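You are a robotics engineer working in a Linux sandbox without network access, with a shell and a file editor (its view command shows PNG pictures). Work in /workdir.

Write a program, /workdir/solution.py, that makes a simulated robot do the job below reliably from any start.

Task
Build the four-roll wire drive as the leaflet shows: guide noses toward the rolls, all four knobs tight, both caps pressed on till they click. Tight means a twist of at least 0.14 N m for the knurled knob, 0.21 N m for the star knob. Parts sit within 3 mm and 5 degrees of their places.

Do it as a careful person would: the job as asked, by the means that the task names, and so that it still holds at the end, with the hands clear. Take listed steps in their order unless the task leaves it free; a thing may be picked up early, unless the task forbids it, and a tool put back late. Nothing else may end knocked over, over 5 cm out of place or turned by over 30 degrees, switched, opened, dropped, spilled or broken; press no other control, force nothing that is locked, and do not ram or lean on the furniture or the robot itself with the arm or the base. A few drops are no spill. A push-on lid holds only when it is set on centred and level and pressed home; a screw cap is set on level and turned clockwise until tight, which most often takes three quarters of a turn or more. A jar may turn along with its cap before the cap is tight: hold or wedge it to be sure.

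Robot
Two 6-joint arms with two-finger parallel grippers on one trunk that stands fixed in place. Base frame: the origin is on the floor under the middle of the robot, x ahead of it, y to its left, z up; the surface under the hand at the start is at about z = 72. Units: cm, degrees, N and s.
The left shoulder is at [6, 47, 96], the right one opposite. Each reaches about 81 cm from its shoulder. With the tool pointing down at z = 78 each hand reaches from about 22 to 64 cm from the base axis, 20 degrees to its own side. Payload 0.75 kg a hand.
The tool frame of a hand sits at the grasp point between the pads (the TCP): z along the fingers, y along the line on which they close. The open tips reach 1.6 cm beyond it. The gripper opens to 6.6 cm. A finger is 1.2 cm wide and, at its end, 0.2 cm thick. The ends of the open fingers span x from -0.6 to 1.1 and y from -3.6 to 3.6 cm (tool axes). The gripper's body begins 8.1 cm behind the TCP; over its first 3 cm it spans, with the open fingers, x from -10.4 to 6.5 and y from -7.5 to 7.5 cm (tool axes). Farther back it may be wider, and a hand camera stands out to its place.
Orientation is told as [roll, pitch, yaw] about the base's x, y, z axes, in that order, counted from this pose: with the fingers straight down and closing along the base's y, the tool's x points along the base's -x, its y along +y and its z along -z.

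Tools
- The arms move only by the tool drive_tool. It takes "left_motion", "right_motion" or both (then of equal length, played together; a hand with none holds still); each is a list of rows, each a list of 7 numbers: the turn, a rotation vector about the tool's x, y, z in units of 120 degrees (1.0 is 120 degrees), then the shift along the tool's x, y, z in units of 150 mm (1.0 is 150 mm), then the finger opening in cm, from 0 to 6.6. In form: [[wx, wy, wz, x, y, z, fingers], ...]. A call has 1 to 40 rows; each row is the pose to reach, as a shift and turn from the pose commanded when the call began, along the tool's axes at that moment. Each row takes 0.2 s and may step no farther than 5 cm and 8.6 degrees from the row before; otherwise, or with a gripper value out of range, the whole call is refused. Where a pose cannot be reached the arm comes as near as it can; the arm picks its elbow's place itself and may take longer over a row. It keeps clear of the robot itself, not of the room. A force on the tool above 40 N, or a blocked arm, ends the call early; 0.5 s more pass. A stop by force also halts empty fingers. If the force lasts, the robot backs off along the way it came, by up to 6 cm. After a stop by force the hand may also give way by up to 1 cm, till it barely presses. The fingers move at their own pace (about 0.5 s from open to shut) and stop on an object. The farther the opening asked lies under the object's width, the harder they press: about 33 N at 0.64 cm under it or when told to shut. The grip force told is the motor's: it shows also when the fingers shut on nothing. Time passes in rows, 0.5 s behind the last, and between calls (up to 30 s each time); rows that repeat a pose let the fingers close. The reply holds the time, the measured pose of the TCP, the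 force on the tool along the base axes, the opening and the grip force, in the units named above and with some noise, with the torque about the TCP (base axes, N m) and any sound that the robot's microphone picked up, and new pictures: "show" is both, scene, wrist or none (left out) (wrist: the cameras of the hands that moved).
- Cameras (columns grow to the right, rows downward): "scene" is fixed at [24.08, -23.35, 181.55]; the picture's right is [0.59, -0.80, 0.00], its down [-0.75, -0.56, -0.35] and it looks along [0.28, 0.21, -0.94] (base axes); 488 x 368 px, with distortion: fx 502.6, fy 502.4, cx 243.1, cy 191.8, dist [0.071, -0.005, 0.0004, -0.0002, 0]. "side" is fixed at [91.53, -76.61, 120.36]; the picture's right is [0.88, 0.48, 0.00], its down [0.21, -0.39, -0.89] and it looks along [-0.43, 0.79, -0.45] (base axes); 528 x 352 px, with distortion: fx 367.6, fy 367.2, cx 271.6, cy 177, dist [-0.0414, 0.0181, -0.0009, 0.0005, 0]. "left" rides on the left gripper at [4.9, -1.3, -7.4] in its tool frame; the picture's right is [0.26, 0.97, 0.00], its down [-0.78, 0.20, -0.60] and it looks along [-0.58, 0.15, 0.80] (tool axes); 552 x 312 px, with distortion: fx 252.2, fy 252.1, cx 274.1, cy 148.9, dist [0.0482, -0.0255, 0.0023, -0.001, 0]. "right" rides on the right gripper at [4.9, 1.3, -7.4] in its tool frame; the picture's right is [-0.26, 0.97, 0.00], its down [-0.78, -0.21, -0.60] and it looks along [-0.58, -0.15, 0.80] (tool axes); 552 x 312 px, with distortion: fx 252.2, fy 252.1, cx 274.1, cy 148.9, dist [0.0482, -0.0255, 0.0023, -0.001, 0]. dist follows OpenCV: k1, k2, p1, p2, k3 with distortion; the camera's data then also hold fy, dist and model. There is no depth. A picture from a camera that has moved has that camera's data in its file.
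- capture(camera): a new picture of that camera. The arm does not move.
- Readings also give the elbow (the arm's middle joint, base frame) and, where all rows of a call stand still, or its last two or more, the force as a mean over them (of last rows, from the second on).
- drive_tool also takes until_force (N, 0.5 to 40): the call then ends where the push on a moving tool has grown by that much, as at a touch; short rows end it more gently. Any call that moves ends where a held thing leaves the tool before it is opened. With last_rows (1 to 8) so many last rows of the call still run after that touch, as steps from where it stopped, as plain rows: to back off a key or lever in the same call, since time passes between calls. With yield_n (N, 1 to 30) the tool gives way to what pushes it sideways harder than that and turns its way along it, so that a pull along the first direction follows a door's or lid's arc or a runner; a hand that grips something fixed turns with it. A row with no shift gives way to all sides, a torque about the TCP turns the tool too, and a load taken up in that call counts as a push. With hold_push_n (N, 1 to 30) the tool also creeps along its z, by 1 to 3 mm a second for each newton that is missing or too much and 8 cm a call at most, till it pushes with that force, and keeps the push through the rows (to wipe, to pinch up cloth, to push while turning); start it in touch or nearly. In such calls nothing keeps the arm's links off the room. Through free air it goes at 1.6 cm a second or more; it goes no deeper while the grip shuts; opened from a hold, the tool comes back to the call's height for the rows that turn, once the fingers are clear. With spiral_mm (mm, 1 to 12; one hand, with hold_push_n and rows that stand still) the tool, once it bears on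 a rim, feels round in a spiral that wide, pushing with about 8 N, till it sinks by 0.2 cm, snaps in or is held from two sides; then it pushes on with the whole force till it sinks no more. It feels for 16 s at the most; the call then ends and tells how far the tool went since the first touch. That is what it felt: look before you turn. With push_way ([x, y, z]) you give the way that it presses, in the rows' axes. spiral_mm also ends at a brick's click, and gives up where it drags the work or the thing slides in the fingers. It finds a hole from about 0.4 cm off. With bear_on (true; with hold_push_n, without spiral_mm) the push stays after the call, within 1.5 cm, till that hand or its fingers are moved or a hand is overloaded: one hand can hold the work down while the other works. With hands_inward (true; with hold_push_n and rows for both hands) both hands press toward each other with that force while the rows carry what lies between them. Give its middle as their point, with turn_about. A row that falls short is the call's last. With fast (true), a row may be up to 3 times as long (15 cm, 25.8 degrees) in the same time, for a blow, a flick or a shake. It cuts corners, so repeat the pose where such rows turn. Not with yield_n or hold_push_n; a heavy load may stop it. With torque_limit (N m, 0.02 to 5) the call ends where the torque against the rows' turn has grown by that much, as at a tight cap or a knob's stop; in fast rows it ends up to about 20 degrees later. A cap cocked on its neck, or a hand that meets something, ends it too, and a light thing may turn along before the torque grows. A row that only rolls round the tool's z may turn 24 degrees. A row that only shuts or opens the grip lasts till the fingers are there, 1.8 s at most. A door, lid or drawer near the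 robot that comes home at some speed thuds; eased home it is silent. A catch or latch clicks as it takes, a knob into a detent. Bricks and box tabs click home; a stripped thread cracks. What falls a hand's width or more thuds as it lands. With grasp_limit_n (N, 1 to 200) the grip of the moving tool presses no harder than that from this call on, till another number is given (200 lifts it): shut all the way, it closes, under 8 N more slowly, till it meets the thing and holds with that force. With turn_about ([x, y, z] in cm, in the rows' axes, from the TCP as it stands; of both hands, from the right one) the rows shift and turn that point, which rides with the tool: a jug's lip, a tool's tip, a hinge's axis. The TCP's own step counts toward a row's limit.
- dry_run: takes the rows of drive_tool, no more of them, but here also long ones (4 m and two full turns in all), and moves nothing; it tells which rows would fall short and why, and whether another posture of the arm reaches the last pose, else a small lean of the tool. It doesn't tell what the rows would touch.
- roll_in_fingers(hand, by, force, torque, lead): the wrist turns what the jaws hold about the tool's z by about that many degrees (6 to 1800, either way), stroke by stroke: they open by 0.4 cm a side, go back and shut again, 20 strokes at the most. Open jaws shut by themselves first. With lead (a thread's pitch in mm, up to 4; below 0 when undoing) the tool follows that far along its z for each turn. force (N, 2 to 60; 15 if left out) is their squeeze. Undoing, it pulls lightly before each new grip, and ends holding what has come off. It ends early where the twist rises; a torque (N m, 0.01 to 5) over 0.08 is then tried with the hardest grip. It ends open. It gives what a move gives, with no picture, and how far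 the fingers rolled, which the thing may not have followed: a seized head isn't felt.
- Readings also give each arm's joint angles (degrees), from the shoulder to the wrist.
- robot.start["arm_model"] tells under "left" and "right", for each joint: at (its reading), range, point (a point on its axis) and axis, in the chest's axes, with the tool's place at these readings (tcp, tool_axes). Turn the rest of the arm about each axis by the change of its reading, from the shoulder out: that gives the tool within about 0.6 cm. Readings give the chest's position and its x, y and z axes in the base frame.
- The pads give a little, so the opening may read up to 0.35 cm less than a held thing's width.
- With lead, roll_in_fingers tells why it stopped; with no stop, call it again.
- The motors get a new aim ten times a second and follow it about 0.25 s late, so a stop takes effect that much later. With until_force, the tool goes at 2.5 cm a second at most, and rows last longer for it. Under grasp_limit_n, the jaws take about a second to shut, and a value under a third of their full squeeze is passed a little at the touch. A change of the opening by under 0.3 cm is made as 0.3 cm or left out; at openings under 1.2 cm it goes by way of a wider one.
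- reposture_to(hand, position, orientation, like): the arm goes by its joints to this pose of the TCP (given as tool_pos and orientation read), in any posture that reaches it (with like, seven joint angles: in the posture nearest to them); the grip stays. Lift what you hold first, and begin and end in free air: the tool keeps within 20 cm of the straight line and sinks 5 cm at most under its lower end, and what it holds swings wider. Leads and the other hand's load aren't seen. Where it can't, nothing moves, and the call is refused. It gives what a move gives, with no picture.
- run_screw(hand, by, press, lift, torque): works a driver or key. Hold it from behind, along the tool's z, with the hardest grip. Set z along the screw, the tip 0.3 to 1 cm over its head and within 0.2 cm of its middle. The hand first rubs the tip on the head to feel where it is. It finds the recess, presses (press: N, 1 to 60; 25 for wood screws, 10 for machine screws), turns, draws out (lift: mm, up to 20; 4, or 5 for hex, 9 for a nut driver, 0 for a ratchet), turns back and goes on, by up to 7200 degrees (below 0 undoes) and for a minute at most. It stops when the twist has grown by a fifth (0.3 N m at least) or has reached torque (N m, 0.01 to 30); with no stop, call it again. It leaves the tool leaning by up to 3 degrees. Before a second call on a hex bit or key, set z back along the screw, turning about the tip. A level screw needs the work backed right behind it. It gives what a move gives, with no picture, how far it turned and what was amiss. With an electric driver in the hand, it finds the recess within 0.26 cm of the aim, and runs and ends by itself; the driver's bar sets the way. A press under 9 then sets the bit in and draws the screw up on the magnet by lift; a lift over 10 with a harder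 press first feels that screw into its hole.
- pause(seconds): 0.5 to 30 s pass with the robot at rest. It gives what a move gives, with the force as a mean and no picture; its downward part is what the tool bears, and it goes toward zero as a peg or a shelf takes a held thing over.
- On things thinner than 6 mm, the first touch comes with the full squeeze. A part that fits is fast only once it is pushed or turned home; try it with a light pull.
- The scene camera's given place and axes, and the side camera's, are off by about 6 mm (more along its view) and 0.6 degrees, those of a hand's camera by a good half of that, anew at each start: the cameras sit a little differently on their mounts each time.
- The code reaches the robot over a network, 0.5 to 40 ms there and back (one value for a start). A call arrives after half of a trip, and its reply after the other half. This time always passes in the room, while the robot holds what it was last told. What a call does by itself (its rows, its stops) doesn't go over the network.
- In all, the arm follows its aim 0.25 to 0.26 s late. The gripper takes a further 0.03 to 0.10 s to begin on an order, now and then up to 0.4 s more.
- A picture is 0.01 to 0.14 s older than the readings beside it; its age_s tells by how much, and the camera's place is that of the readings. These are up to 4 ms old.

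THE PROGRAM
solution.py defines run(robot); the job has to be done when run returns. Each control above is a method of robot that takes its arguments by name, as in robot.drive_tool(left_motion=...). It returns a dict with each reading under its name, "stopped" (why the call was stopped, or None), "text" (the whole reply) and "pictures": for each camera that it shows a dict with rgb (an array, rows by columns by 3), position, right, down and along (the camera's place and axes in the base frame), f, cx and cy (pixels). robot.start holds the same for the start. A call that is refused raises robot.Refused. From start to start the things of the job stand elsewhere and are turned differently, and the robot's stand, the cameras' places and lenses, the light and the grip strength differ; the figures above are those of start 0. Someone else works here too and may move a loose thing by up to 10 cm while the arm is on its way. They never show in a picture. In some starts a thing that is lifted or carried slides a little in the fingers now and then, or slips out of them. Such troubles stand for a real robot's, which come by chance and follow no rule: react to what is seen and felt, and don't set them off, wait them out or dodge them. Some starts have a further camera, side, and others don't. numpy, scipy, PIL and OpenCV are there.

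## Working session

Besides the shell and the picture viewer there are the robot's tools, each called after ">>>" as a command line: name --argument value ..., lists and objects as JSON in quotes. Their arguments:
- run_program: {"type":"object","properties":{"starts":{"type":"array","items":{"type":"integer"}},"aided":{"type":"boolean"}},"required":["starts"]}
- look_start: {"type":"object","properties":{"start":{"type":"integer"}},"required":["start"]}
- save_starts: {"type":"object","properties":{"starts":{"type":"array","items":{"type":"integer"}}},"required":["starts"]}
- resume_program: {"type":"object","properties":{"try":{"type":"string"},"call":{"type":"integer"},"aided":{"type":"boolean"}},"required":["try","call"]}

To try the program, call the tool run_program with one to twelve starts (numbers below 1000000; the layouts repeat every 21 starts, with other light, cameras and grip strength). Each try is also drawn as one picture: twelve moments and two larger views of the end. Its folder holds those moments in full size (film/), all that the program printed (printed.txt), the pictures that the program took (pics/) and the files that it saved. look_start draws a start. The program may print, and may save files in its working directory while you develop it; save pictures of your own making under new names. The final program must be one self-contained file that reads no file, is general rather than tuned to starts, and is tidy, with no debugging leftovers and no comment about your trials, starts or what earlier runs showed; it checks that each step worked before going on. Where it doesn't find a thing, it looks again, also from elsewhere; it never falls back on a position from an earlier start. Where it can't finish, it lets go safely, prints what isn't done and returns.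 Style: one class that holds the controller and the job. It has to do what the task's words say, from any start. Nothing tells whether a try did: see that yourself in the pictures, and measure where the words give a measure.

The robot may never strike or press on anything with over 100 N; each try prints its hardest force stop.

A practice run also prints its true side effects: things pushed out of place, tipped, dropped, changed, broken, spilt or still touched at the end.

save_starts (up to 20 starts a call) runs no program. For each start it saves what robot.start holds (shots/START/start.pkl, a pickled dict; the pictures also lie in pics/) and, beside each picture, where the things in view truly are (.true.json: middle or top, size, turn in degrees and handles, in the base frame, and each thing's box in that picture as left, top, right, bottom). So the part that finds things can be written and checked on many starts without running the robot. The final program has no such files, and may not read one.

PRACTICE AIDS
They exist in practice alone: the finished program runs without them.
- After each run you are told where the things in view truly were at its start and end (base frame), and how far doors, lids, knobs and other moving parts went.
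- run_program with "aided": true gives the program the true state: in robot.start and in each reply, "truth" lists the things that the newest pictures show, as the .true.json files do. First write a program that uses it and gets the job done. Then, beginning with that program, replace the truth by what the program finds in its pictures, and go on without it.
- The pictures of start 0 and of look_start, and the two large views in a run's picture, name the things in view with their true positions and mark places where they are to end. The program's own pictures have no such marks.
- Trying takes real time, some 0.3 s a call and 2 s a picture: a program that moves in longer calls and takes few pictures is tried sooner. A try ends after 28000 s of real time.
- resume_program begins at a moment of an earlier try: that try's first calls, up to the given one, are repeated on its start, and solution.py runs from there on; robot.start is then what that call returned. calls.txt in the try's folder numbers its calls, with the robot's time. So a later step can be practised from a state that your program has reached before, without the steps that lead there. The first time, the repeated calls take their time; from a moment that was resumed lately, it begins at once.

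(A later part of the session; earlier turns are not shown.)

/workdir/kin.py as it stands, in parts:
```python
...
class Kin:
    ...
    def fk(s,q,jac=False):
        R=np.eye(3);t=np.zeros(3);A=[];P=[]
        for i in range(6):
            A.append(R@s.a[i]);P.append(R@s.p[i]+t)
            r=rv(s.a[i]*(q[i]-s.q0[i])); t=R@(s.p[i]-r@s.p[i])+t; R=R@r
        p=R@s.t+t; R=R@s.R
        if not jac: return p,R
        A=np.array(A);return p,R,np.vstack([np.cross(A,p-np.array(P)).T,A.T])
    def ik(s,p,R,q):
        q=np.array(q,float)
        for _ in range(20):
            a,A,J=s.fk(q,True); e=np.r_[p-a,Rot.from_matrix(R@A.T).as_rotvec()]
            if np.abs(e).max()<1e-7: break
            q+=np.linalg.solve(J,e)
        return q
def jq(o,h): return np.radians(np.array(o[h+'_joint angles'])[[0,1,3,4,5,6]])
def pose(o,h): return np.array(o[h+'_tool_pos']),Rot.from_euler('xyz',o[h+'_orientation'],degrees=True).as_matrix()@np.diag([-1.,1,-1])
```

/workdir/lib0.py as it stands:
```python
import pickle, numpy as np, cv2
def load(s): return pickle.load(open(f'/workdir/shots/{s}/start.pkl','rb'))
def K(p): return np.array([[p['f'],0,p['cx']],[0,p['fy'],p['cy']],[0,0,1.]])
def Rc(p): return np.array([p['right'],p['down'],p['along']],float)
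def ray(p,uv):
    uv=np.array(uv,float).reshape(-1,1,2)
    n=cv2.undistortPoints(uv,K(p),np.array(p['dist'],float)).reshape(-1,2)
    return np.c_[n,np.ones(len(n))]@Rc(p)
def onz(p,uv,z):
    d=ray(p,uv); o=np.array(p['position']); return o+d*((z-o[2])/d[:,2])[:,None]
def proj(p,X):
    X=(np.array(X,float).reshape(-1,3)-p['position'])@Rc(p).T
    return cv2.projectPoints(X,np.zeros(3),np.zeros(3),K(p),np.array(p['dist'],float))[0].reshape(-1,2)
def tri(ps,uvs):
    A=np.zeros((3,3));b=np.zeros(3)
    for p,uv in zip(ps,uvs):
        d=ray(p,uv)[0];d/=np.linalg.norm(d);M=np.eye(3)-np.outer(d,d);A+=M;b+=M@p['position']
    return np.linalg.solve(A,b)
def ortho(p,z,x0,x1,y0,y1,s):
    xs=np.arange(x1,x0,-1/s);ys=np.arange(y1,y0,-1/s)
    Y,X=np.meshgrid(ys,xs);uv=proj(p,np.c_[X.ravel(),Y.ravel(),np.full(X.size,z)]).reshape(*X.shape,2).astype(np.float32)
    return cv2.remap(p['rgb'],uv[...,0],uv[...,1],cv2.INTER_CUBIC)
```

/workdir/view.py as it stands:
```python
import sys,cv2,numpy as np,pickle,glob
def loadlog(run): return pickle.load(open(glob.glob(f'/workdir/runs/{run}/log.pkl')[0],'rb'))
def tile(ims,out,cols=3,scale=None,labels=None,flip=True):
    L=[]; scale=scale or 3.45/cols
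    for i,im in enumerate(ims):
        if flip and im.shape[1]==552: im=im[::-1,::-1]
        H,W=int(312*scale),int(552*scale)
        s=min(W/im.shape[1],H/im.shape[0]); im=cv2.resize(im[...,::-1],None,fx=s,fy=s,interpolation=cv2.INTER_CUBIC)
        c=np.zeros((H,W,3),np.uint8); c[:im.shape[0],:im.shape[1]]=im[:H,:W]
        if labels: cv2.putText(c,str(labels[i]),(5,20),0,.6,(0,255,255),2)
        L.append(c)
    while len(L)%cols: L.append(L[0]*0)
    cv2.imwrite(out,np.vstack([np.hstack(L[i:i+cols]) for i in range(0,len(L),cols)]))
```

```bash
cd /workdir; cat t2.py; echo ------; cat t3.py; echo -----; cat t5.py; echo ----; cat e3.py
```

```text
from pm import *
from view import *
import copy
np.set_printoptions(precision=3,suppress=True,linewidth=200)
V=[]
for run,O in (('005_start12',[53.9,-4.1,76.9]),('005_start0',[54.0,-4.1,76.9])):
  L=loadlog(run)
  for h in ('right','left'):
    I=[i for i in range(1,len(L)) if h in L[i][2]['pictures']]
    mx=np.percentile([L[i][2]['pictures'][h]['rgb'].mean(2) for i in I[:36]],90,axis=0)
    M=cv2.dilate((mx<np.percentile(mx,80)*.45).astype(np.uint8),np.ones((9,9)))>0
    for i in I:
        v=View(L[i][2]['pictures'][h]);v.c=v.c-O;v.mask=M;v.id=(run,h,i);v.O=np.array(O);V.append(v)
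P=dict(P0)
def sel(v,P):
    E,S,tag=plate(P,v.c);return E,(E[:,2]>-50)&inside(v,E[:,:3])&~hidden(E[:,:3],v.c,S),tag
def fit(v,P,rs):
    for r in rs:
        E,ok,tag=sel(v,P);E=E[ok];q,n,g,_=match(v,E,r)
        for _ in range(3):
            e=((q-v.proj(E[:,:3]))*n).sum(1);w=g/(1+(e/(.25*r))**2);J=posejac(v,E[:,:3],n)
            nudge(v,np.linalg.solve(J.T@(J*w[:,None])+np.diag([30,30,30,3e3,3e3,3e3]),J.T@(w*e)))
    return (g&(np.abs(e)<.8)).mean(),len(e)
def init(v,P):
    best=None;c,R=v.c.copy(),v.R.copy()
    for dz in (-.8,0,.8):
      for ro in (-.04,0,.04):
        v.c=c+R[:,2]*dz;v.R=R@rv([0,0,ro])
        E,ok,tag=sel(v,P)
        if ok.sum()<60: v.c,v.R=c,R;return 0,0
        d,s=coarse(v,E[ok],40)
        if best is None or s>best[0]: turn_by_shift(v,v.proj(E[ok,:3]).mean(0),d);best=(s,v.c,v.R)
    v.c,v.R=best[1:];return fit(v,P,(6,4,3,3))
names=[k for k in P if k not in ("sy","pt","zf")]
def ba(W,P,r):
    H=np.eye(len(names))*10;b=np.zeros(len(names))
    for v in W:
        E,ok,tag=sel(v,P);q,n,g,_=match(v,E[ok],r);u=v.proj(E[ok,:3]);e=((q-u)*n).sum(1);w=g/(1+(e/(.25*r))**2)
        A=np.array([((v.proj(plate({**P,k:P[k]+1e-4},v.c)[0][ok,:3])-u)*n).sum(1)/1e-4 for k in names]).T;J=posejac(v,E[ok,:3],n)
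        Q=np.diag(w)-(J*w[:,None])@np.linalg.solve(J.T@(J*w[:,None]),(J*w[:,None]).T)
        H+=A.T@Q@A;b+=A.T@Q@e
    for k,d in zip(names,np.linalg.solve(H,b)): P[k]+=d
W=[v for v in V if v.id[1]=='right' and v.id[2]<38 and v.id[0][-1]=='2']
sc=[init(v,P) for v in W];print(np.round([s[0] for s in sc],2))
for r in (5,4,3,3,2,2):
    ba([v for v,s in zip(W,sc) if s[0]>=np.median([s[0] for s in sc])*.8],P,r);sc=[fit(v,P,(r,r)) for v in W];print(np.round([s[0] for s in sc],2))
print({k:round(float(x),3) for k,x in P.items()})
sc=[init(v,P) for v in V]
for r in (3,2,2):
    ba([v for v,s in zip(V,sc) if s[0]>.55 and not 38<v.id[2]<116],P,r);sc=[fit(v,P,(r,r)) if s[1] else s for v,s in zip(V,sc)]
print(np.round([s[0] for s in sc],2))
print({k:round(float(x),3) for k,x in P.items()})
pickle.dump((P,[(v.id,v.c+v.O,v.R,s) for v,s in zip(V,sc)]),open('tmp/ba.pkl','wb'))
ims=[]
for i in (4,13):
    v=W[i-2];E,ok,tag=sel(v,P);ims.append(draw(v,[(E[ok],(0,255,0))],4)[::-1,::-1][400:1248,500:2000])
cv2.imwrite('tmp/a.png',np.vstack(ims)[...,::-1])
------
from kin import *
from view import *
from vis import View
from scipy.optimize import least_squares
np.set_printoptions(precision=2,suppress=True,linewidth=200)
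P,V=pickle.load(open('tmp/ba.pkl','rb'))
for run in ('005_start12','005_start0'):
  L=loadlog(run)
  for h in ('right','left'):
    K=Kin(L[0][2]['arm_model'][h]);D=[]
    for (r,hh,i),c,R,s in V:
        if r!=run or hh!=h or s[0]<.82 or 38<i<116: continue
        o=L[i][2];v=View(o['pictures'][h]);p,T=pose(o,h);q=K.ik(p,T,jq(o,h));_,_,J=K.fk(q,True)
        w=Rot.from_matrix(R@v.R.T).as_rotvec();d=c-v.c+np.cross(w,p-v.c)
        D.append((i,q,J,p,T,d,w,np.sign(q-jq(L[i-1][2],h))))
    print(run,h,len(D))
    for x in D[:8]: print(x[0],np.degrees(x[1]).round(0),'d',x[5],'w',np.degrees(x[6]),'tool',x[4].T@x[5],np.degrees(x[4].T@x[6]),'dq',np.degrees(np.linalg.solve(x[2],np.r_[x[5],x[6]])))
    def cols(x,mode):
        i,q,J,p,T,d,w,sg=x
        A=[np.vstack([np.eye(3),np.zeros((3,3))]),np.kron(np.eye(2),T)*[1,1,1,.01745,.01745,.01745],J*.01745]
        g=-J[2]+ (np.cross(J[3:].T,T[:,2]*10))[:,2]
        if mode>=1: A.append((J*g*.01745/30)[:,1:5])
        if mode>=2: A.append(J*sg*.01745)
        if mode>=3: A.append(J*np.tanh(g/1.)*.01745)
        return np.hstack(A)
    for mode in (0,1,2,3):
        W=np.array([1,1,1,10,10,10])
        A=np.vstack([cols(x,mode)*W[:,None] for x in D]);b=np.hstack([np.r_[x[5],x[6]]*W for x in D])
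        z=np.linalg.solve(A.T@A+np.eye(A.shape[1])*1e-3,A.T@b);e=(b-A@z).reshape(-1,6)
        print(mode,'rms',e.std(0)[:3]*10,'mm',np.degrees(e.std(0)[3:]/10),'O',z[:3],'mount',z[3:9],'off',z[9:15],z[15:19],z[19:25],z[25:])
-----
from vis import *
from view import *
from kin import pose
from lib0 import load
np.set_printoptions(precision=3,suppress=True,linewidth=200)
L=loadlog('006_start12')
def toolview(o,h):
    v=View(o['pictures'][h]);p,T=pose(o,h);v.c=T.T@(v.c-p);v.R=T.T@v.R;v.w=o[h+'_width'];return v
a,b=toolview(L[4][2],'right'),toolview(L[7][2],'right')
def tri(us,sg):
    A=np.zeros((3,3));r=np.zeros(3)
    for v,u in zip((a,b),us):
        d=v.ray(u)[0];d/=np.linalg.norm(d);M=np.eye(3)-np.outer(d,d);A+=M;r+=M@(v.c-[0,sg*v.w/2,0])
    return np.linalg.solve(A,r)
px=lambda x,y:(100+x/4-.5,60+(y%720)/4-.5)
for n,u,w,sg in (('nearL',(376,246),(516,932),-1),('farL',(414,321),(549,1010),-1),('nearR',(1023,86),(858,847),1),('farR',(1029,180),(873,930),1),('apexL',(335,405),(493,1091),-1),('apexR',(1107,234),(919,995),1),('kneeR',(1452,300),(1092,1093),1)):
    print(n,tri([px(*u),px(*w)],sg))
F=dict(xn=.55,xf=-.55,zt=1.6,y0=.0,mf=.3,ky=0.,mn=.3,t0=.15,mt=.33)
def finger(F,w):
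    g=type('g',(),F);E=[]
    for s in (-1,1):
        y=w/2+g.y0
        add=lambda a,b,n,d:E.append(np.c_[line(np.array(a)*[1,s,1],np.array(b)*[1,s,1],n),np.tile(np.array(d)*[1,s,1],(n,1))])
        add([g.xf,y,g.zt],[g.xf-5*g.mf,y+5*g.ky,g.zt-5],14,[1,1,0])
        add([g.xf,y,g.zt],[g.xn,y,g.zt],6,[0,1,0])
        add([g.xn,y+g.t0,g.zt],[g.xn+3.3*g.mn,y+g.t0+3.3*g.mt,g.zt-3.3],14,[-1,-1,0])
    return np.vstack(E)
G={}
for h,I in (('right',range(4,9)),('left',range(15,20))): G[(h,'x')]=[toolview(L[i][2],h) for i in I]
for s in range(40):
    d=load(s)
    for h in ('left','right'): G[(h,s)]=[toolview(d,h)]
for k,vs in G.items():
    for v in vs: v.c=vs[0].c.copy();v.R=vs[0].R.copy()
D={k:np.zeros(6) for k in G}
PR=np.diag([1/.25**2]*3+[1/np.radians(.35)**2]*3)*.3**2
names=list(F)
def step(keys,r,shape,prior=1):
    H=np.eye(len(names))*3;bb=np.zeros(len(names));out=[]
    for k in keys:
        Js=[];As=[];es=[];ws=[]
        for v in G[k]:
            E=finger(F,v.w);ok=inside(v,E[:,:3]);q,n,g,_=match(v,E[ok],r,.03);u=v.proj(E[ok,:3]);e=((q-u)*n).sum(1)
            es.append(e);ws.append(g/(1+(e/(.3*r))**2));Js.append(posejac(v,E[ok,:3],n))
            As.append(np.array([((v.proj(finger({**F,p:F[p]+1e-4},v.w)[ok,:3])-u)*n).sum(1)/1e-4 for p in names]).T if shape else np.zeros((len(e),len(names))))
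        J,A,e,w=np.vstack(Js),np.vstack(As),np.hstack(es),np.hstack(ws)*(1 if k[1]=='x' else .3)
        N=J.T@(J*w[:,None])+PR;B=J.T@(A*w[:,None]);c=J.T@(w*e)-PR@D[k]
        H+=A.T@(A*w[:,None])-B.T@np.linalg.solve(N,B);bb+=A.T@(w*e)-B.T@np.linalg.solve(N,c);out.append((k,N,B,c,np.median(abs(e))))
    x=np.linalg.solve(H,bb)
    for p,d in zip(names,x): F[p]+=d
    for k,N,B,c,_ in out:
        d=np.linalg.solve(N,c-B@x);D[k]+=d
        for v in G[k]: nudge(v,d)
    return np.array([o[-1] for o in out])
ks=[k for k in G if k[1]=='x']
for k in G:
    v=G[k][0];E=finger(F,v.w);E=E[inside(v,E[:,:3])];d,s=coarse(v,E,25);dd=np.r_[-d/252*10,0,0,0,0];D[k]+=dd
    for v in G[k]: nudge(v,dd)
for r in (25,20,15,10,6,4,3,2): print(step(ks,r,1))
for r in (14,10,6,4,3): e=step(list(G),r,0)
print(e)
ks=[k for k,x in zip(G,e) if x<.3]
for r in (3,3,2,2,2): e=step(ks,r,1)
print(len(ks),e.mean(),{k:round(float(x),3) for k,x in F.items()})
for h in ('left','right'):
    A=np.array([D[k] for k in ks if k[0]==h])*[1,1,1,57.3,57.3,57.3];print(h,A.mean(0),A.std(0),A[0],np.abs(A).max(0))
cv2.imwrite('tmp/a.png',np.vstack([draw(v,[(finger(F,v.w),(0,255,0))],3)[150:700] for v in (G[('right','x')][3],G[('left',3)][0])])[...,::-1])
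----
def run(robot):
    x=X(robot)
    x.go('left',[30,28,100],ori(-30,0),say=False)
    x.go('right',[30,-28,100],ori(30,0),say=False)
    for h,sg in (('right',1),('left',-1)):
        x.go(h,[27,-sg*36,84],ori(sg*10,0),say=False)
        for g in (6.6,5.5,4.5,3.5,2.5,1.5,.8,0,6.6):
            x.go(h,x.cmd[h][0],g=g,hold=4,show='wrist',say=False)
        x.go(h,[30,-sg*28,100],ori(sg*30,0),say=False)
    if abs(robot.start['left_tool_pos'][0]-31.33)<.1:
        x.go('right',[31,-12,84],ori(70,35))
        for psi in (0,-45,-90,-135):
            for g in (6.6,2):
                x.go('left',[36,2,79],ori(psi,0),g=g,hold=3)
                x.call('capture',camera='right');x.call('capture',camera='side')
        x.go('right',[31,-16,88],ori(70,50))
        for psi in (-90,0):
            x.go('left',[36,2,82],ori(psi,0),g=4,hold=3);x.call('capture',camera='right')
        x.go('left',[30,28,100],ori(-30,0),g=6.6)
        x.go('right',[31,-16,90],ori(50,10))
        for p,psi,th in (([56,-23,79],0,10),([56,-23,79],50,20),([57,-25,78],70,35),([62,-28,77],20,30),([61,-29,76],40,45),([48,-23,77],30,0),([47,-29,76],20,20)):
            x.go('right',p,ori(psi,th),hold=2,show='wrist')
        x.go('right',[40,-28,95],ori(30,0))
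        for p,psi,th in (([50,32,80],-10,0),([50,32,78],-10,35),([60,22,79],-10,15),([60,23,78],-40,35),([65,23,79],-10,35),([36,16,77],-40,0),([35,17,76],-40,30),([52,18,77],-30,25)):
            x.go('left',p,ori(psi,th),hold=2,show='wrist')
    x.save()
```

View /workdir/start0/pics/000_scene.png

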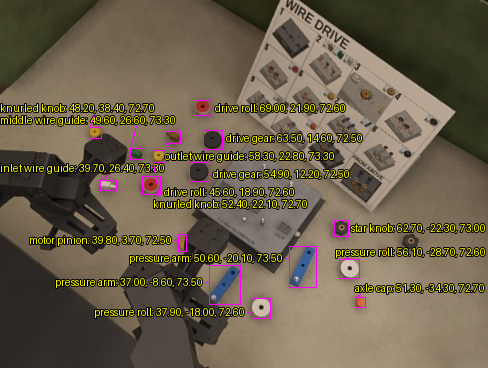

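```bash
cd /workdir; python -c "
from view import *
L=loadlog('006_start12')
I=[i for i in range(len(L)) if L[i][0]=='drive_tool' and L[i][2]['pictures']]
print(I)
ims=[];lab=[]
for i in I[-15:]:
    for k,p in L[i][2]['pictures'].items(): ims.append(p['rgb']);lab.append(f'{i} {k}')
tile(ims[:15],'tmp/a.png',3,labels=lab)
"; cat shots/0/pics/*scene*.true.json | head -60; ls shots/0/pics; ls pics runs/006_start12
```

```text
[4, 5, 6, 7, 8, 9, 10, 11, 12, 15, 16, 17, 18, 19, 20, 21, 22, 23, 57, 58, 59, 60, 61, 62, 63, 65, 66, 67, 68, 69, 70, 71, 72]
{"time_s": 0.0, "things": [{"name": "motor pinion", "centre": [39.8, 3.7, 72.5], "size": [3.5, 3.5, 1.0], "yaw": -59.0, "tilt": 0, "foot_top_z": [72.0, 73.0], "box": [178, 234, 186, 251]}, {"name": "inlet wire guide", "centre": [39.7, 26.4, 73.3], "size": [3.5, 1.2, 2.6], "yaw": -64.0, "tilt": 0, "foot_top_z": [72.0, 74.6], "box": [100, 180, 116, 190]}, {"name": "middle wire guide", "centre": [49.6, 26.6, 73.3], "size": [2.2, 1.2, 2.6], "yaw": -71.0, "tilt": 0, "foot_top_z": [72.0, 74.6], "box": [130, 148, 143, 159]}, {"name": "outlet wire guide", "centre": [58.3, 22.8, 73.3], "size": [3.5, 1.2, 2.6], "yaw": -75.0, "tilt": 0, "foot_top_z": [72.0, 74.6], "box": [165, 131, 180, 143]}, {"name": "drive gear", "centre": [54.9, 12.2, 72.5], "size": [4.3, 4.3, 1.0], "yaw": -112.0, "tilt": 0, "foot_top_z": [72.0, 73.0], "box": [189, 162, 209, 181]}, {"name": "drive roll", "centre": [45.6, 18.9, 72.6], "size": [4.0, 4.0, 1.2], "yaw": -103.0, "tilt": 0, "foot_top_z": [72.0, 73.2], "box": [142, 176, 160, 194]}, {"name": "pressure arm", "centre": [37.0, -8.6, 73.5], "size": [2.2, 9.1, 3.0], "yaw": -90.0, "tilt": 0, "foot_top_z": [72.0, 75.0], "box": [209, 265, 240, 304]}, {"name": "pressure roll", "centre": [37.9, -18.0, 72.6], "size": [4.0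, 4.0, 1.2], "yaw": -85.0, "tilt": 0, "foot_top_z": [72.0, 73.2], "box": [251, 298, 270, 318]}, {"name": "drive gear", "centre": [63.5, 14.6, 72.5], "size": [4.3, 4.3, 1.0], "yaw": -85.0, "tilt": 0, "foot_top_z": [72.0, 73.0], "box": [203, 130, 222, 149]}, {"name": "drive roll", "centre": [69.0, 21.9, 72.6], "size": [4.0, 4.0, 1.2], "yaw": -77.0, "tilt": 0, "foot_top_z": [72.0, 73.2], "box": [195, 100, 211, 115]}, {"name": "pressure arm", "centre": [50.6, -20.1, 73.5], "size": [2.2, 9.1, 3.0], "yaw": -81.0, "tilt": 0, "foot_top_z": [72.0, 75.0], "box": [289, 246, 316, 287]}, {"name": "pressure roll", "centre": [56.1, -28.7, 72.6], "size": [4.0, 4.0, 1.2], "yaw": -97.0, "tilt": 0, "foot_top_z": [72.0, 73.2], "box": [339, 259, 359, 278]}, {"name": "knurled knob", "centre": [52.4, 22.1, 72.7], "size": [2.6, 2.6, 1.4], "yaw": -87.0, "tilt": 0, "foot_top_z": [72.0, 73.4], "box": [153, 150, 165, 162]}, {"name": "star knob", "centre": [62.7, -22.3, 73.0], "size": [3.2, 3.2, 2.0], "yaw": -113.0, "tilt": 0, "foot_top_z": [72.0, 74.0], "box": [334, 220, 348, 236]}, {"name": "axle cap", "centre": [51.3, -34.3, 72.7], "size": [1.8, 1.8, 1.4], "yaw": -69.0, "tilt": 0, "foot_top_z": [72.0, 73.4], "box": [355, 297, 365, 307]}, {"name": "knurled knob", "centre": [48.2, 38.4, 72.7], "size": [2.6, 2.6, 1.4], "yaw": -73.0, "tilt": 0, "foot_top_z": [72.0, 73.4], "box": [89, 127, 101, 138]}]}000_left.json
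000_left.png
000_left.true.json
000_right.json
000_right.png
000_right.true.json
000_scene.json
000_scene.png
000_scene.true.json
000_side.json
000_side.png
000_side.true.json
pics:

runs/006_start12:
calls.txt
film
film.png
log.pkl
pics
printed.txt
solution.py
```

View /workdir/tmp/a.png

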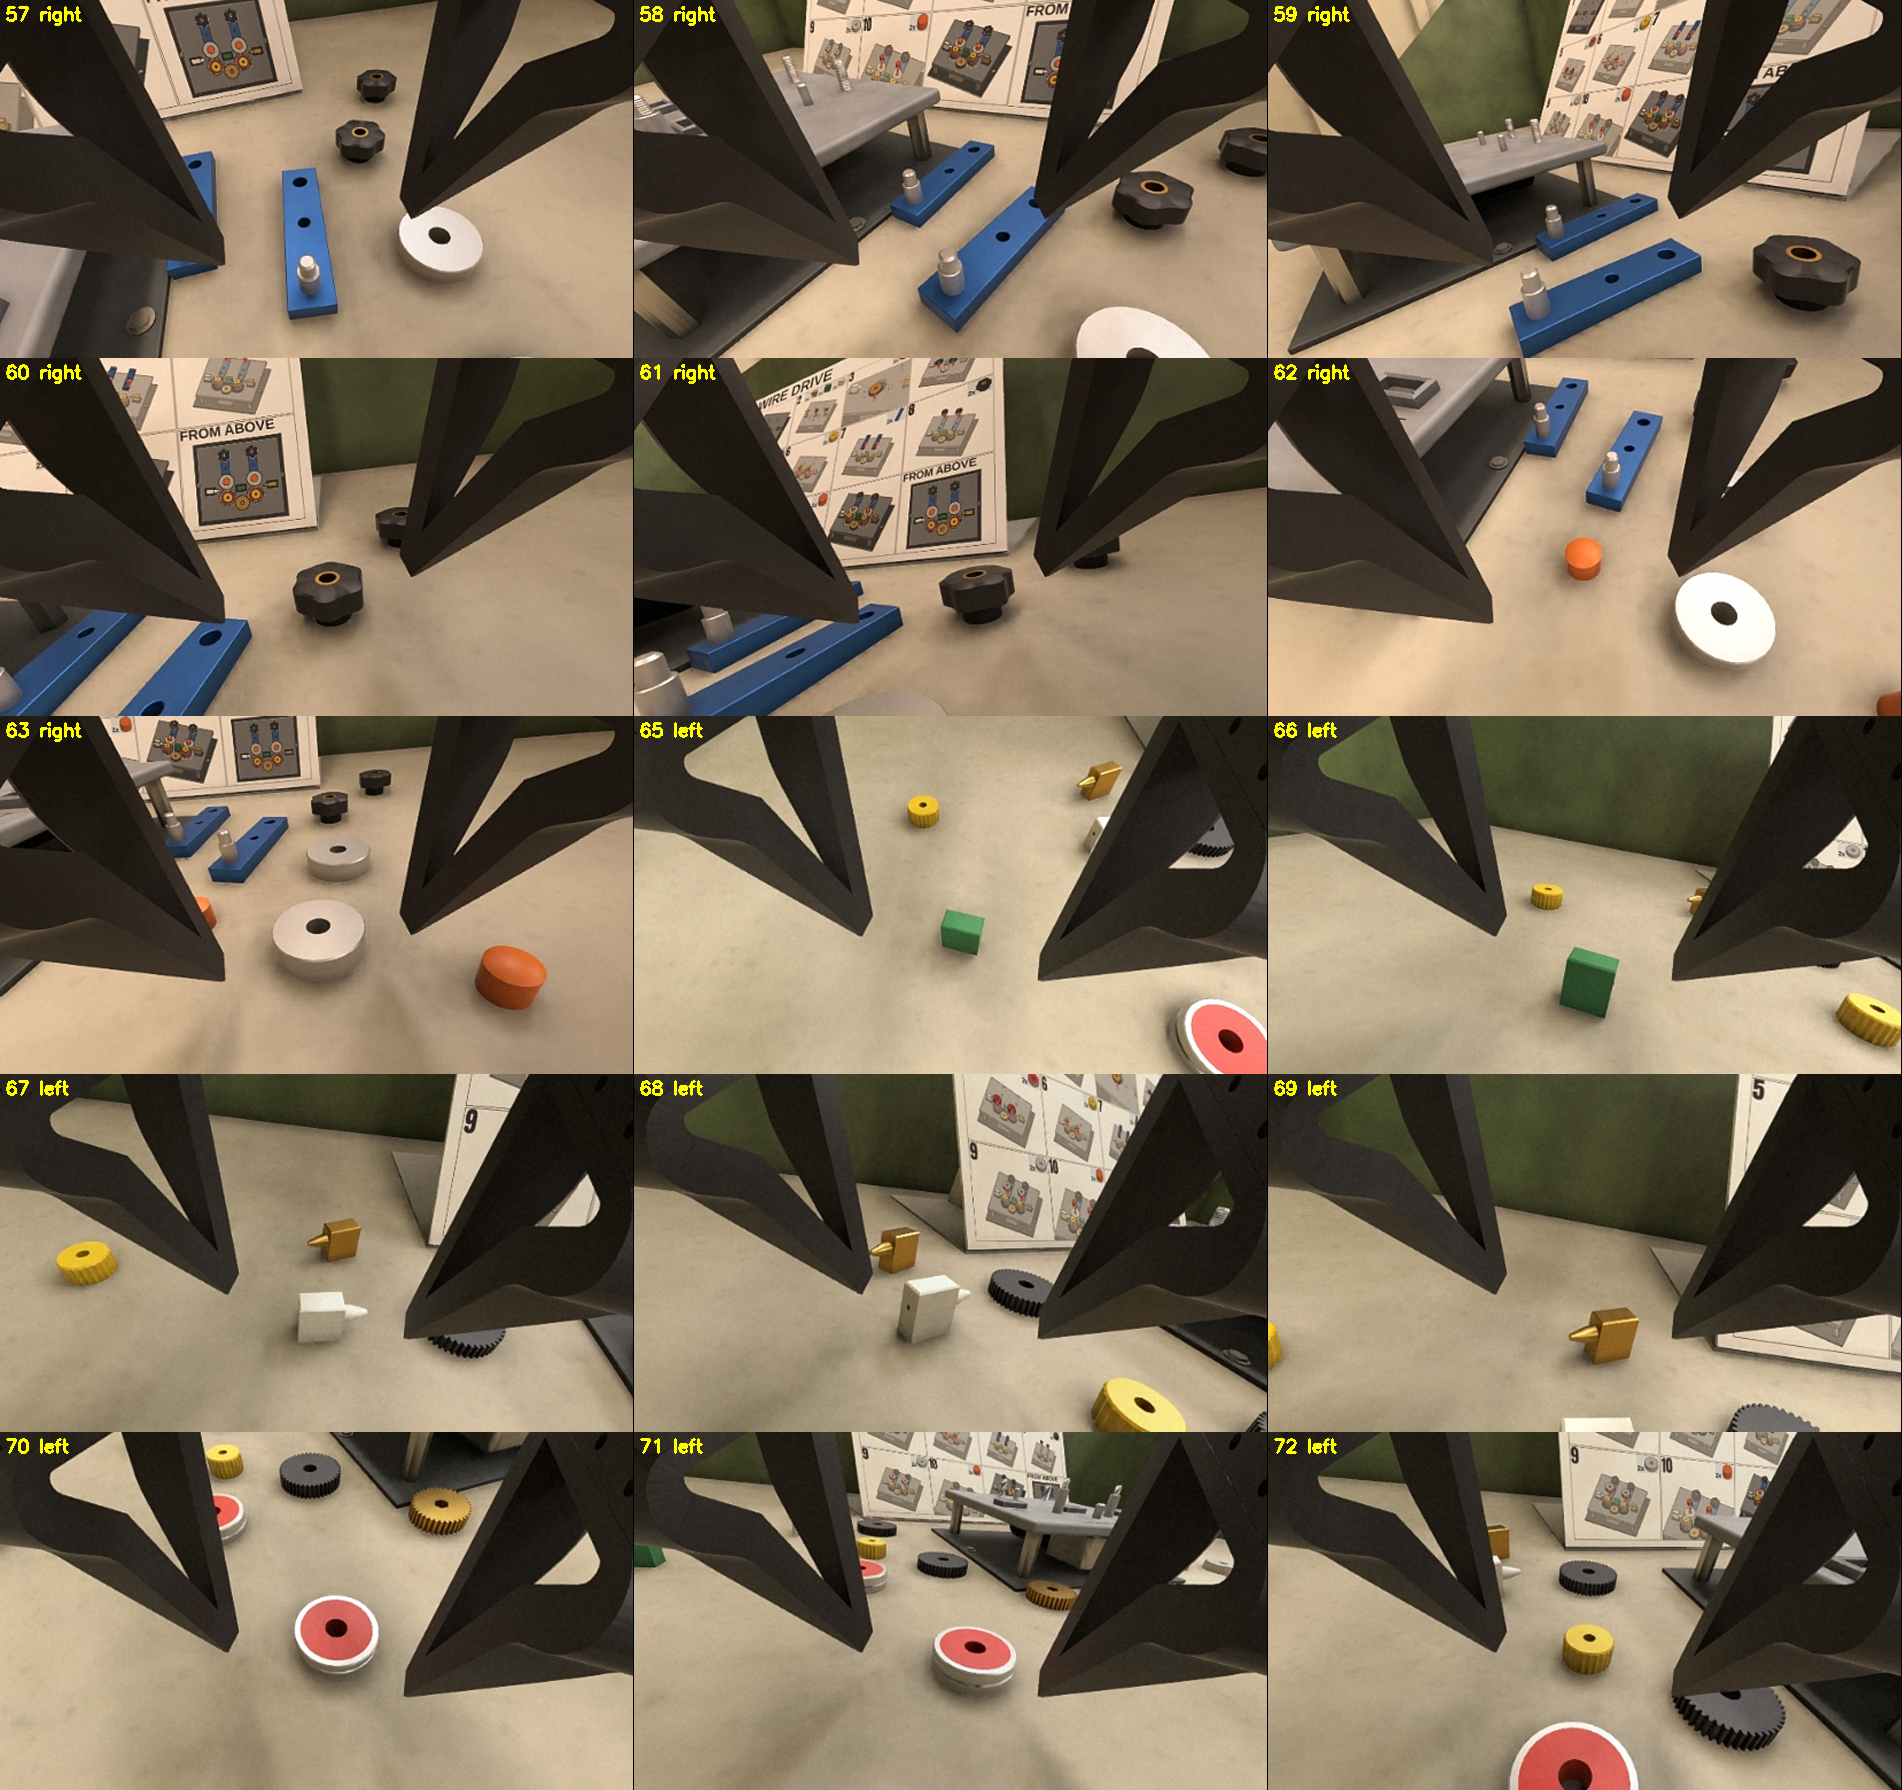

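```bash
cd /workdir; cat e2.py; python -c "
from view import *
L=loadlog('005_start12')
I=[i for i in range(len(L)) if L[i][0]=='drive_tool' and L[i][2]['pictures']]
ims=[];lab=[]
for i in [4,13,22,31,125,134]:
    for k,p in L[i][2]['pictures'].items(): ims.append(p['rgb']);lab.append(f'{i} {k} {L[i][2][k+\"_tool_pos\"]} {L[i][2][k+\"_orientation\"]}')
tile(ims,'tmp/a.png',2,labels=lab)
print(L[4][2]['text'])
print(L[4][2].keys())
import pickle
print(pickle.load(open('tmp/ba.pkl','rb'))[0])
print(L[0][2]['arm_model'])
"
```

```text
def run(robot):
    x=X(robot)
    rng=np.random.default_rng(1)
    x.go('left',[30,30,100],ori(-20,0))
    for h in ('right','left'):
        sg=1 if h=='right' else -1
        for i in range(36):
            while True:
                psi=sg*rng.uniform(0,70); th=rng.uniform(0,48); d=rng.uniform(9,22)
                R=ori(psi,th); c=np.array([rng.uniform(50,58),-4+rng.uniform(-6,6),77.5])
                v=R@np.array([-.4,0,.92]); cam=c-v*(d+3); p=cam-R@np.array([4.9,0,-7.4])
                if p[2]>83 and cam[2]>84 and np.linalg.norm(p-20*R[:,2]-SH[h])<58.5 and p[2]<95: break
            x.go(h,p,R,hold=2,show='wrist',say=False)
        # small steps
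        x.go(h,[50,sg*-6,86],ori(sg*42,25),hold=2)
        p=x.cmd[h][0].copy()
        for t in (1,2,4,8): x.call('pause',seconds=t); print('pause',t,x.pose(h)[0]-p,x.last[h+'_orientation'])
        for ax in range(3):
            for s in [.2]*6+[-.2]*12+[.2]*6:
                p[ax]+=s; x.go(h,p,say=False,**({'show':'wrist'} if h=='right' else {}))
        x.go(h,[32,-sg*28,98],ori(sg*20,0))
    x.save()
time: 8.6
left_tool_pos: [29.86, 29.97, 100.23]
left_orientation: [0.4, 1.1, -20.2]
left_force: [1.7, -2.4, 0.0]
left_mean force: [1.44, -1.27, 0.62]
left_torque: [0.05, 0.04, 0.03]
left_width: 6.6
left_finger_force: 0.1
left_joint angles: [35.5, -10.5, 0.0, 112.7, -0.1, 78.9, 15.3]
left_elbow: [6.3, 46.81, 126.61]
right_tool_pos: [48.29, -2.04, 81.83]
right_orientation: [0.2, -23.6, 50.6]
right_force: [2.6, 2.5, -0.4]
right_mean force: [3.25, 3.77, -1.2]
right_torque: [-0.03, 0.02, -0.03]
right_width: 6.6
right_finger_force: 0.1
right_joint angles: [46.1, 47.6, 0.0, 65.4, 2.8, 43.6, -6.1]
right_elbow: [24.08, -28.1, 111.91]
right joints allow a turn about the tool's z of: [180.0, -170.0]
chest position: [0.0, -0.02, 96.0]
chest axes: [[1.0, 0.0, 0.0], [0.0, 1.0, 0.0], [0.0, 0.0, 1.0]]
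dict_keys(['stopped', 'text', 'time', 'left_tool_pos', 'left_orientation', 'left_force', 'left_mean force', 'left_torque', 'left_width', 'left_finger_force', 'left_joint angles', 'left_elbow', 'right_tool_pos', 'right_orientation', 'right_force', 'right_mean force', 'right_torque', 'right_width', 'right_finger_force', 'right_joint angles', 'right_elbow', "right joints allow a turn about the tool's z of", 'chest position', 'chest axes', 'pictures'])
{'x0': np.float64(-7.4528429889802865), 'x1': np.float64(11.471036713879911), 'hy': np.float64(10.458145320579295), 'th': np.float64(0.9191813564635096), 'py': np.float64(7.999897736646054), 'pa': np.float64(0.9166407753047692), 'pb': np.float64(1.4160259764664904), 'pw': np.float64(0.2759817504805236), 'pf': np.float64(0.26411483057945356), 'ph': np.float64(0.42056184462298396), 'pi': np.float64(0.4184105972506816), 'pt': 0.38, 'sx': np.float64(-2.0336745536576832), 'sy': 3.6, 'sr': np.float64(0.4854907604780368), 'sh': np.float64(2.212705263214537), 'tr': np.float64(0.27870819635662664), 'tt': np.float64(3.14842917054496), 'mx': np.float64(-3.7626722007938187), 'mr': np.float64(0.4593226853847651), 'mh': np.float64(1.3858205451719945), 'nx': np.float64(5.609643187127025), 'nr': np.float64(0.282609889271402), 'nh': np.float64(1.3706411804444507), 'ux': np.float64(8.914275145690151), 'ur': np.float64(0.2941273533474633), 'uh': np.float64(2.1047578419058444), 'ma': np.float64(-0.004355847904483991), 'zf': 0.0, 'zb': np.float64(-0.11627032692193229)}
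{'left': {'at': [50.27, 8.3, 0.0, 75.99, 0.07, 96.88, 50.1], 'range': [[-175.0, 175.0], [-104.0, 70.0], [0.0, 0.0], [2.0, 178.0], [-175.0, 175.0], [-105.0, 126.0], [-175.0, 175.0]], 'point': [[6.0, 47.0, -4.8], [6.0, 47.0, 0.0], [6.0, 47.0, 0.0], [12.53, 39.14, 28.83], [25.25, 23.83, 30.82], [31.61, 16.18, 31.81], [31.47, 16.34, 21.34]], 'axis': [[0.0, 0.0, -1.0], [0.7691, 0.6392, 0.0], [0.0, 0.0, 0.0], [0.7691, 0.6392, 0.0], [-0.636, 0.7653, -0.0996], [0.7692, 0.6391, -0.0013], [0.014, -0.0148, 0.9998]], 'slides': [False, False, False, False, False, False, False], 'tcp': [31.34, 16.48, 11.84], 'tool_axes': [[-0.9999, 0.0023, 0.0132], [0.0025, 0.9999, 0.0148], [-0.0132, 0.0148, -0.9998]]}, 'right': {'at': [50.68, 9.56, 0.0, 78.65, -0.06, 93.02, 50.34], 'range': [[-175.0, 175.0], [-104.0, 70.0], [0.0, 0.0], [2.0, 178.0], [-175.0, 175.0], [-105.0, 126.0], [-175.0, 175.0]], 'point': [[6.0, -47.0, -4.81], [6.0, -47.0, 0.0], [6.0, -47.0, 0.0], [12.88, -38.6, 28.59], [25.54, -23.14, 29.22], [31.88, -15.4, 29.53], [31.74, -15.58, 19.06]], 'axis': [[0.0, 0.0, 1.0], [-0.7737, 0.6336, 0.0], [0.0, 0.0, 0.0], [-0.7737, 0.6336, 0.0], [0.6333, 0.7733, 0.0312], [-0.7737, 0.6336, -0.001], [-0.0128, -0.0173, -0.9998]], 'slides': [False, False, False, False, False, False, False], 'tcp': [31.63, -15.75, 9.56], 'tool_axes': [[-0.9999, -0.0051, 0.0121], [-0.0054, 0.9998, -0.0172], [-0.012, -0.0173, -0.9998]]}}
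```

View /workdir/tmp/a.png

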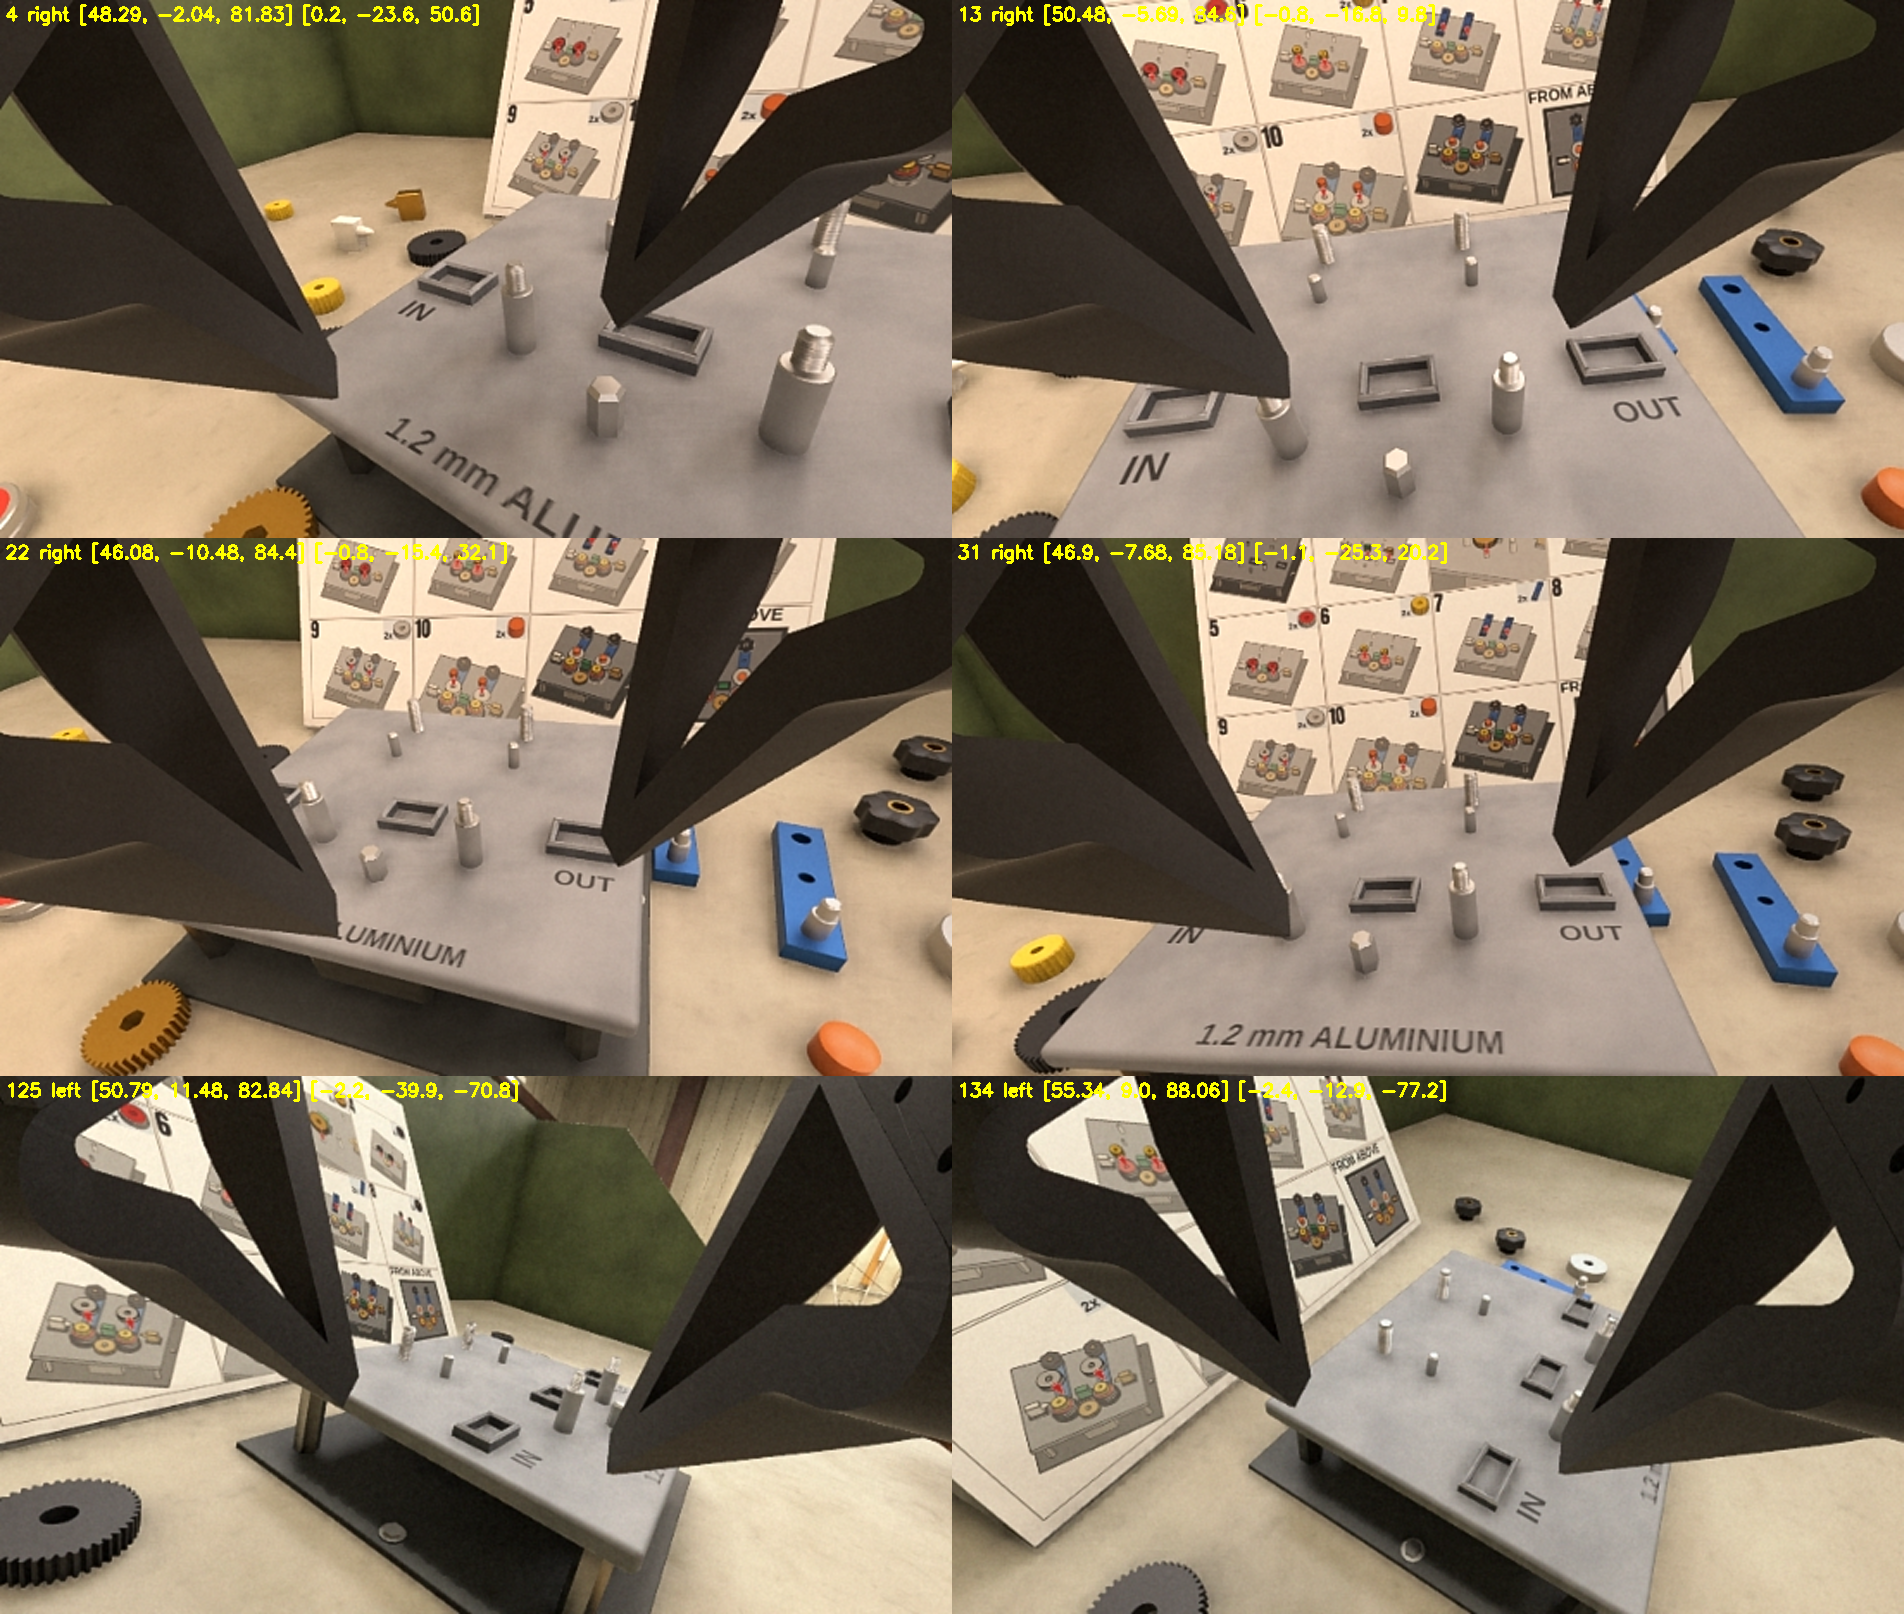

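```bash
cd /workdir; python -c "
from lib0 import *
ims=[]
for s in range(20):
    d=load(s);p=d['pictures']['scene'];im=ortho(p,72,25,85,-50,55,4.4)[...,::-1].copy();cv2.putText(im,str(s),(5,20),0,.6,(0,255,255),2);ims.append(im)
cv2.imwrite('tmp/a.png',np.vstack([np.hstack(ims[i:i+4]) for i in range(0,20,4)]))
print(load(0)['pictures']['left'].keys(), load(0)['pictures']['left']['position'],load(0)['pictures']['left']['right'])
"
cat > t6.py <<'E'
from kin import *
from view import *
np.set_printoptions(precision=2,suppress=True,linewidth=200)
for run in ('005_start12','005_start0'):
  L=loadlog(run)
  for h in ('right','left'):
    K=Kin(L[0][2]['arm_model'][h]);D=[]
    for i in range(2,len(L)):
        n,k,o=L[i]
        if h+'_motion' not in k or 'out of reach' in o['text']: 
            if h+'_motion' in k: print('oor',i);break
            continue
        p,T=pose(o,h);q=K.ik(p,T,jq(o,h));qc=K.ik(*k['cmd'][h],q);_,_,J=K.fk(q,True)
        F=np.r_[o.get(h+'_mean force',o[h+'_force']),np.array(o[h+'_torque'])*100]
        D.append((i,np.degrees(q-qc),J.T@F,np.degrees(q-jq(L[i-1][2],h)),J[2],np.degrees(q),np.cross(J[3:].T,T[:,2])[:,2]))
    lag,tau,dq,gz,q,g2=[np.array([d[j] for d in D]) for j in (1,2,3,4,5,6)]
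    print(run,h,len(D))
    for j in range(6):
        A=np.c_[tau[:,j]/100,gz[:,j]/50,g2[:,j],np.ones(len(D))];z=np.linalg.lstsq(A,lag[:,j],rcond=None)[0]
        m=abs(dq[:,j])>2;B=np.c_[np.sign(dq[:,j]),gz[:,j]/50,g2[:,j],np.ones(len(D))][m];y=np.linalg.lstsq(B,lag[m,j],rcond=None)[0]
        print(j,'lag~tau',z,'res %.3f'%(lag[:,j]-A@z).std(),'| lag~sign',y,'res %.3f'%(lag[m,j]-B@y).std(),m.sum())
E
python t6.py
```

```text
dict_keys(['position', 'right', 'down', 'along', 'f', 'cx', 'cy', 'fy', 'dist', 'model', 'age_s', 'rgb']) [ 22.56   8.32 113.39] [-0.2531  0.9672  0.0195]
005_start12 right 110
0 lag~tau [0.23 0.   0.   0.05] res 0.189 | lag~sign [-0.12  0.    0.    0.09] res 0.111 32
1 lag~tau [-0.1   1.31 -0.57  2.06] res 0.623 | lag~sign [-0.71 -1.89  1.56 -0.93] res 0.206 29
2 lag~tau [ 0.43  0.81 -1.22 -0.12] res 0.229 | lag~sign [-0.43 -0.13 -1.21 -0.65] res 0.312 38
3 lag~tau [    -0.3  -10040.52   4007.85     -0.25] res 0.366 | lag~sign [    -0.19 -10080.     4024.17     -0.25] res 0.607 33
4 lag~tau [  -0.14  300.81 -120.94    0.92] res 0.222 | lag~sign [  0.01  71.45 -29.67   0.92] res 0.294 36
5 lag~tau [     5.3    4209.67 -63064.06      0.36] res 0.428 | lag~sign [    -0.41   7014.07 -47409.74      0.32] res 0.659 38
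oor 120
005_start12 left 4
0 lag~tau [-0.03  0.    0.    0.04] res 0.058 | lag~sign [-0.05  0.    0.    0.04] res 0.031 4
1 lag~tau [-0.56 17.37 21.09 33.53] res 0.000 | lag~sign [-0.84 -1.84  2.81 -0.19] res 0.000 4
2 lag~tau [ -0.26 -21.22  -9.43 -20.2 ] res 0.000 | lag~sign [  0.64 -35.14 -13.8  -32.66] res 0.000 4
3 lag~tau [    6.04 -7121.29  2838.72    -1.39] res 0.000 | lag~sign [    -1.28 -27263.8   10891.98     -2.12] res 0.000 4
4 lag~tau [   -0.07  4524.01 -1807.66     0.22] res 0.000 | lag~sign [   -0.21  8182.94 -3268.44     0.  ] res 0.000 4
5 lag~tau [    125.03 1908991.12 -289949.18     -16.91] res 0.000 | lag~sign [     -4.56 2398398.11   47542.27     -19.48] res 0.000 4
005_start0 right 110
0 lag~tau [0.36 0.   0.   0.01] res 0.241 | lag~sign [-0.2   0.    0.    0.02] res 0.130 32
1 lag~tau [ 0.11  1.25 -0.59  1.94] res 0.615 | lag~sign [-0.72 -2.11  1.25 -1.29] res 0.215 29
2 lag~tau [ 0.35  1.16 -0.79  0.24] res 0.270 | lag~sign [-0.37  0.12 -1.05 -0.46] res 0.347 37
3 lag~tau [   -0.9  -6899.15  2751.98    -0.15] res 0.377 | lag~sign [   -0.09 -7619.51  3039.74    -0.21] res 0.666 34
4 lag~tau [   -0.1   2623.02 -1048.89     0.6 ] res 0.182 | lag~sign [   -0.06  2697.56 -1078.75     0.58] res 0.233 36
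5 lag~tau [     6.29 -48320.13 -52777.17     -0.04] res 0.464 | lag~sign [    -0.28 -48915.21 -45325.35      0.08] res 0.718 38
oor 120
005_start0 left 4
0 lag~tau [0.44 0.   0.   0.26] res 0.167 | lag~sign [-0.1   0.    0.    0.17] res 0.230 4
1 lag~tau [ 0.25  9.41 11.69 18.44] res 0.000 | lag~sign [ 0.45 19.29 20.6  35.54] res 0.000 4
2 lag~tau [ -0.92 -26.64 -10.9  -25.11] res 0.000 | lag~sign [  2.16 -73.47 -23.98 -66.27] res 0.000 4
3 lag~tau [   21.11  8311.38 -3329.87    -0.4 ] res 0.000 | lag~sign [    -0.36 -26771.32  10689.02     -2.84] res 0.000 4
4 lag~tau [   -0.18 -2260.22   898.03     0.02] res 0.000 | lag~sign [    0.93 14168.42 -5648.22     1.93] res 0.000 4
5 lag~tau [    -81.01  146444.84 -280903.25      12.53] res 0.000 | lag~sign [    -11.4  -466734.16  741009.88     -41.37] res 0.000 4
```

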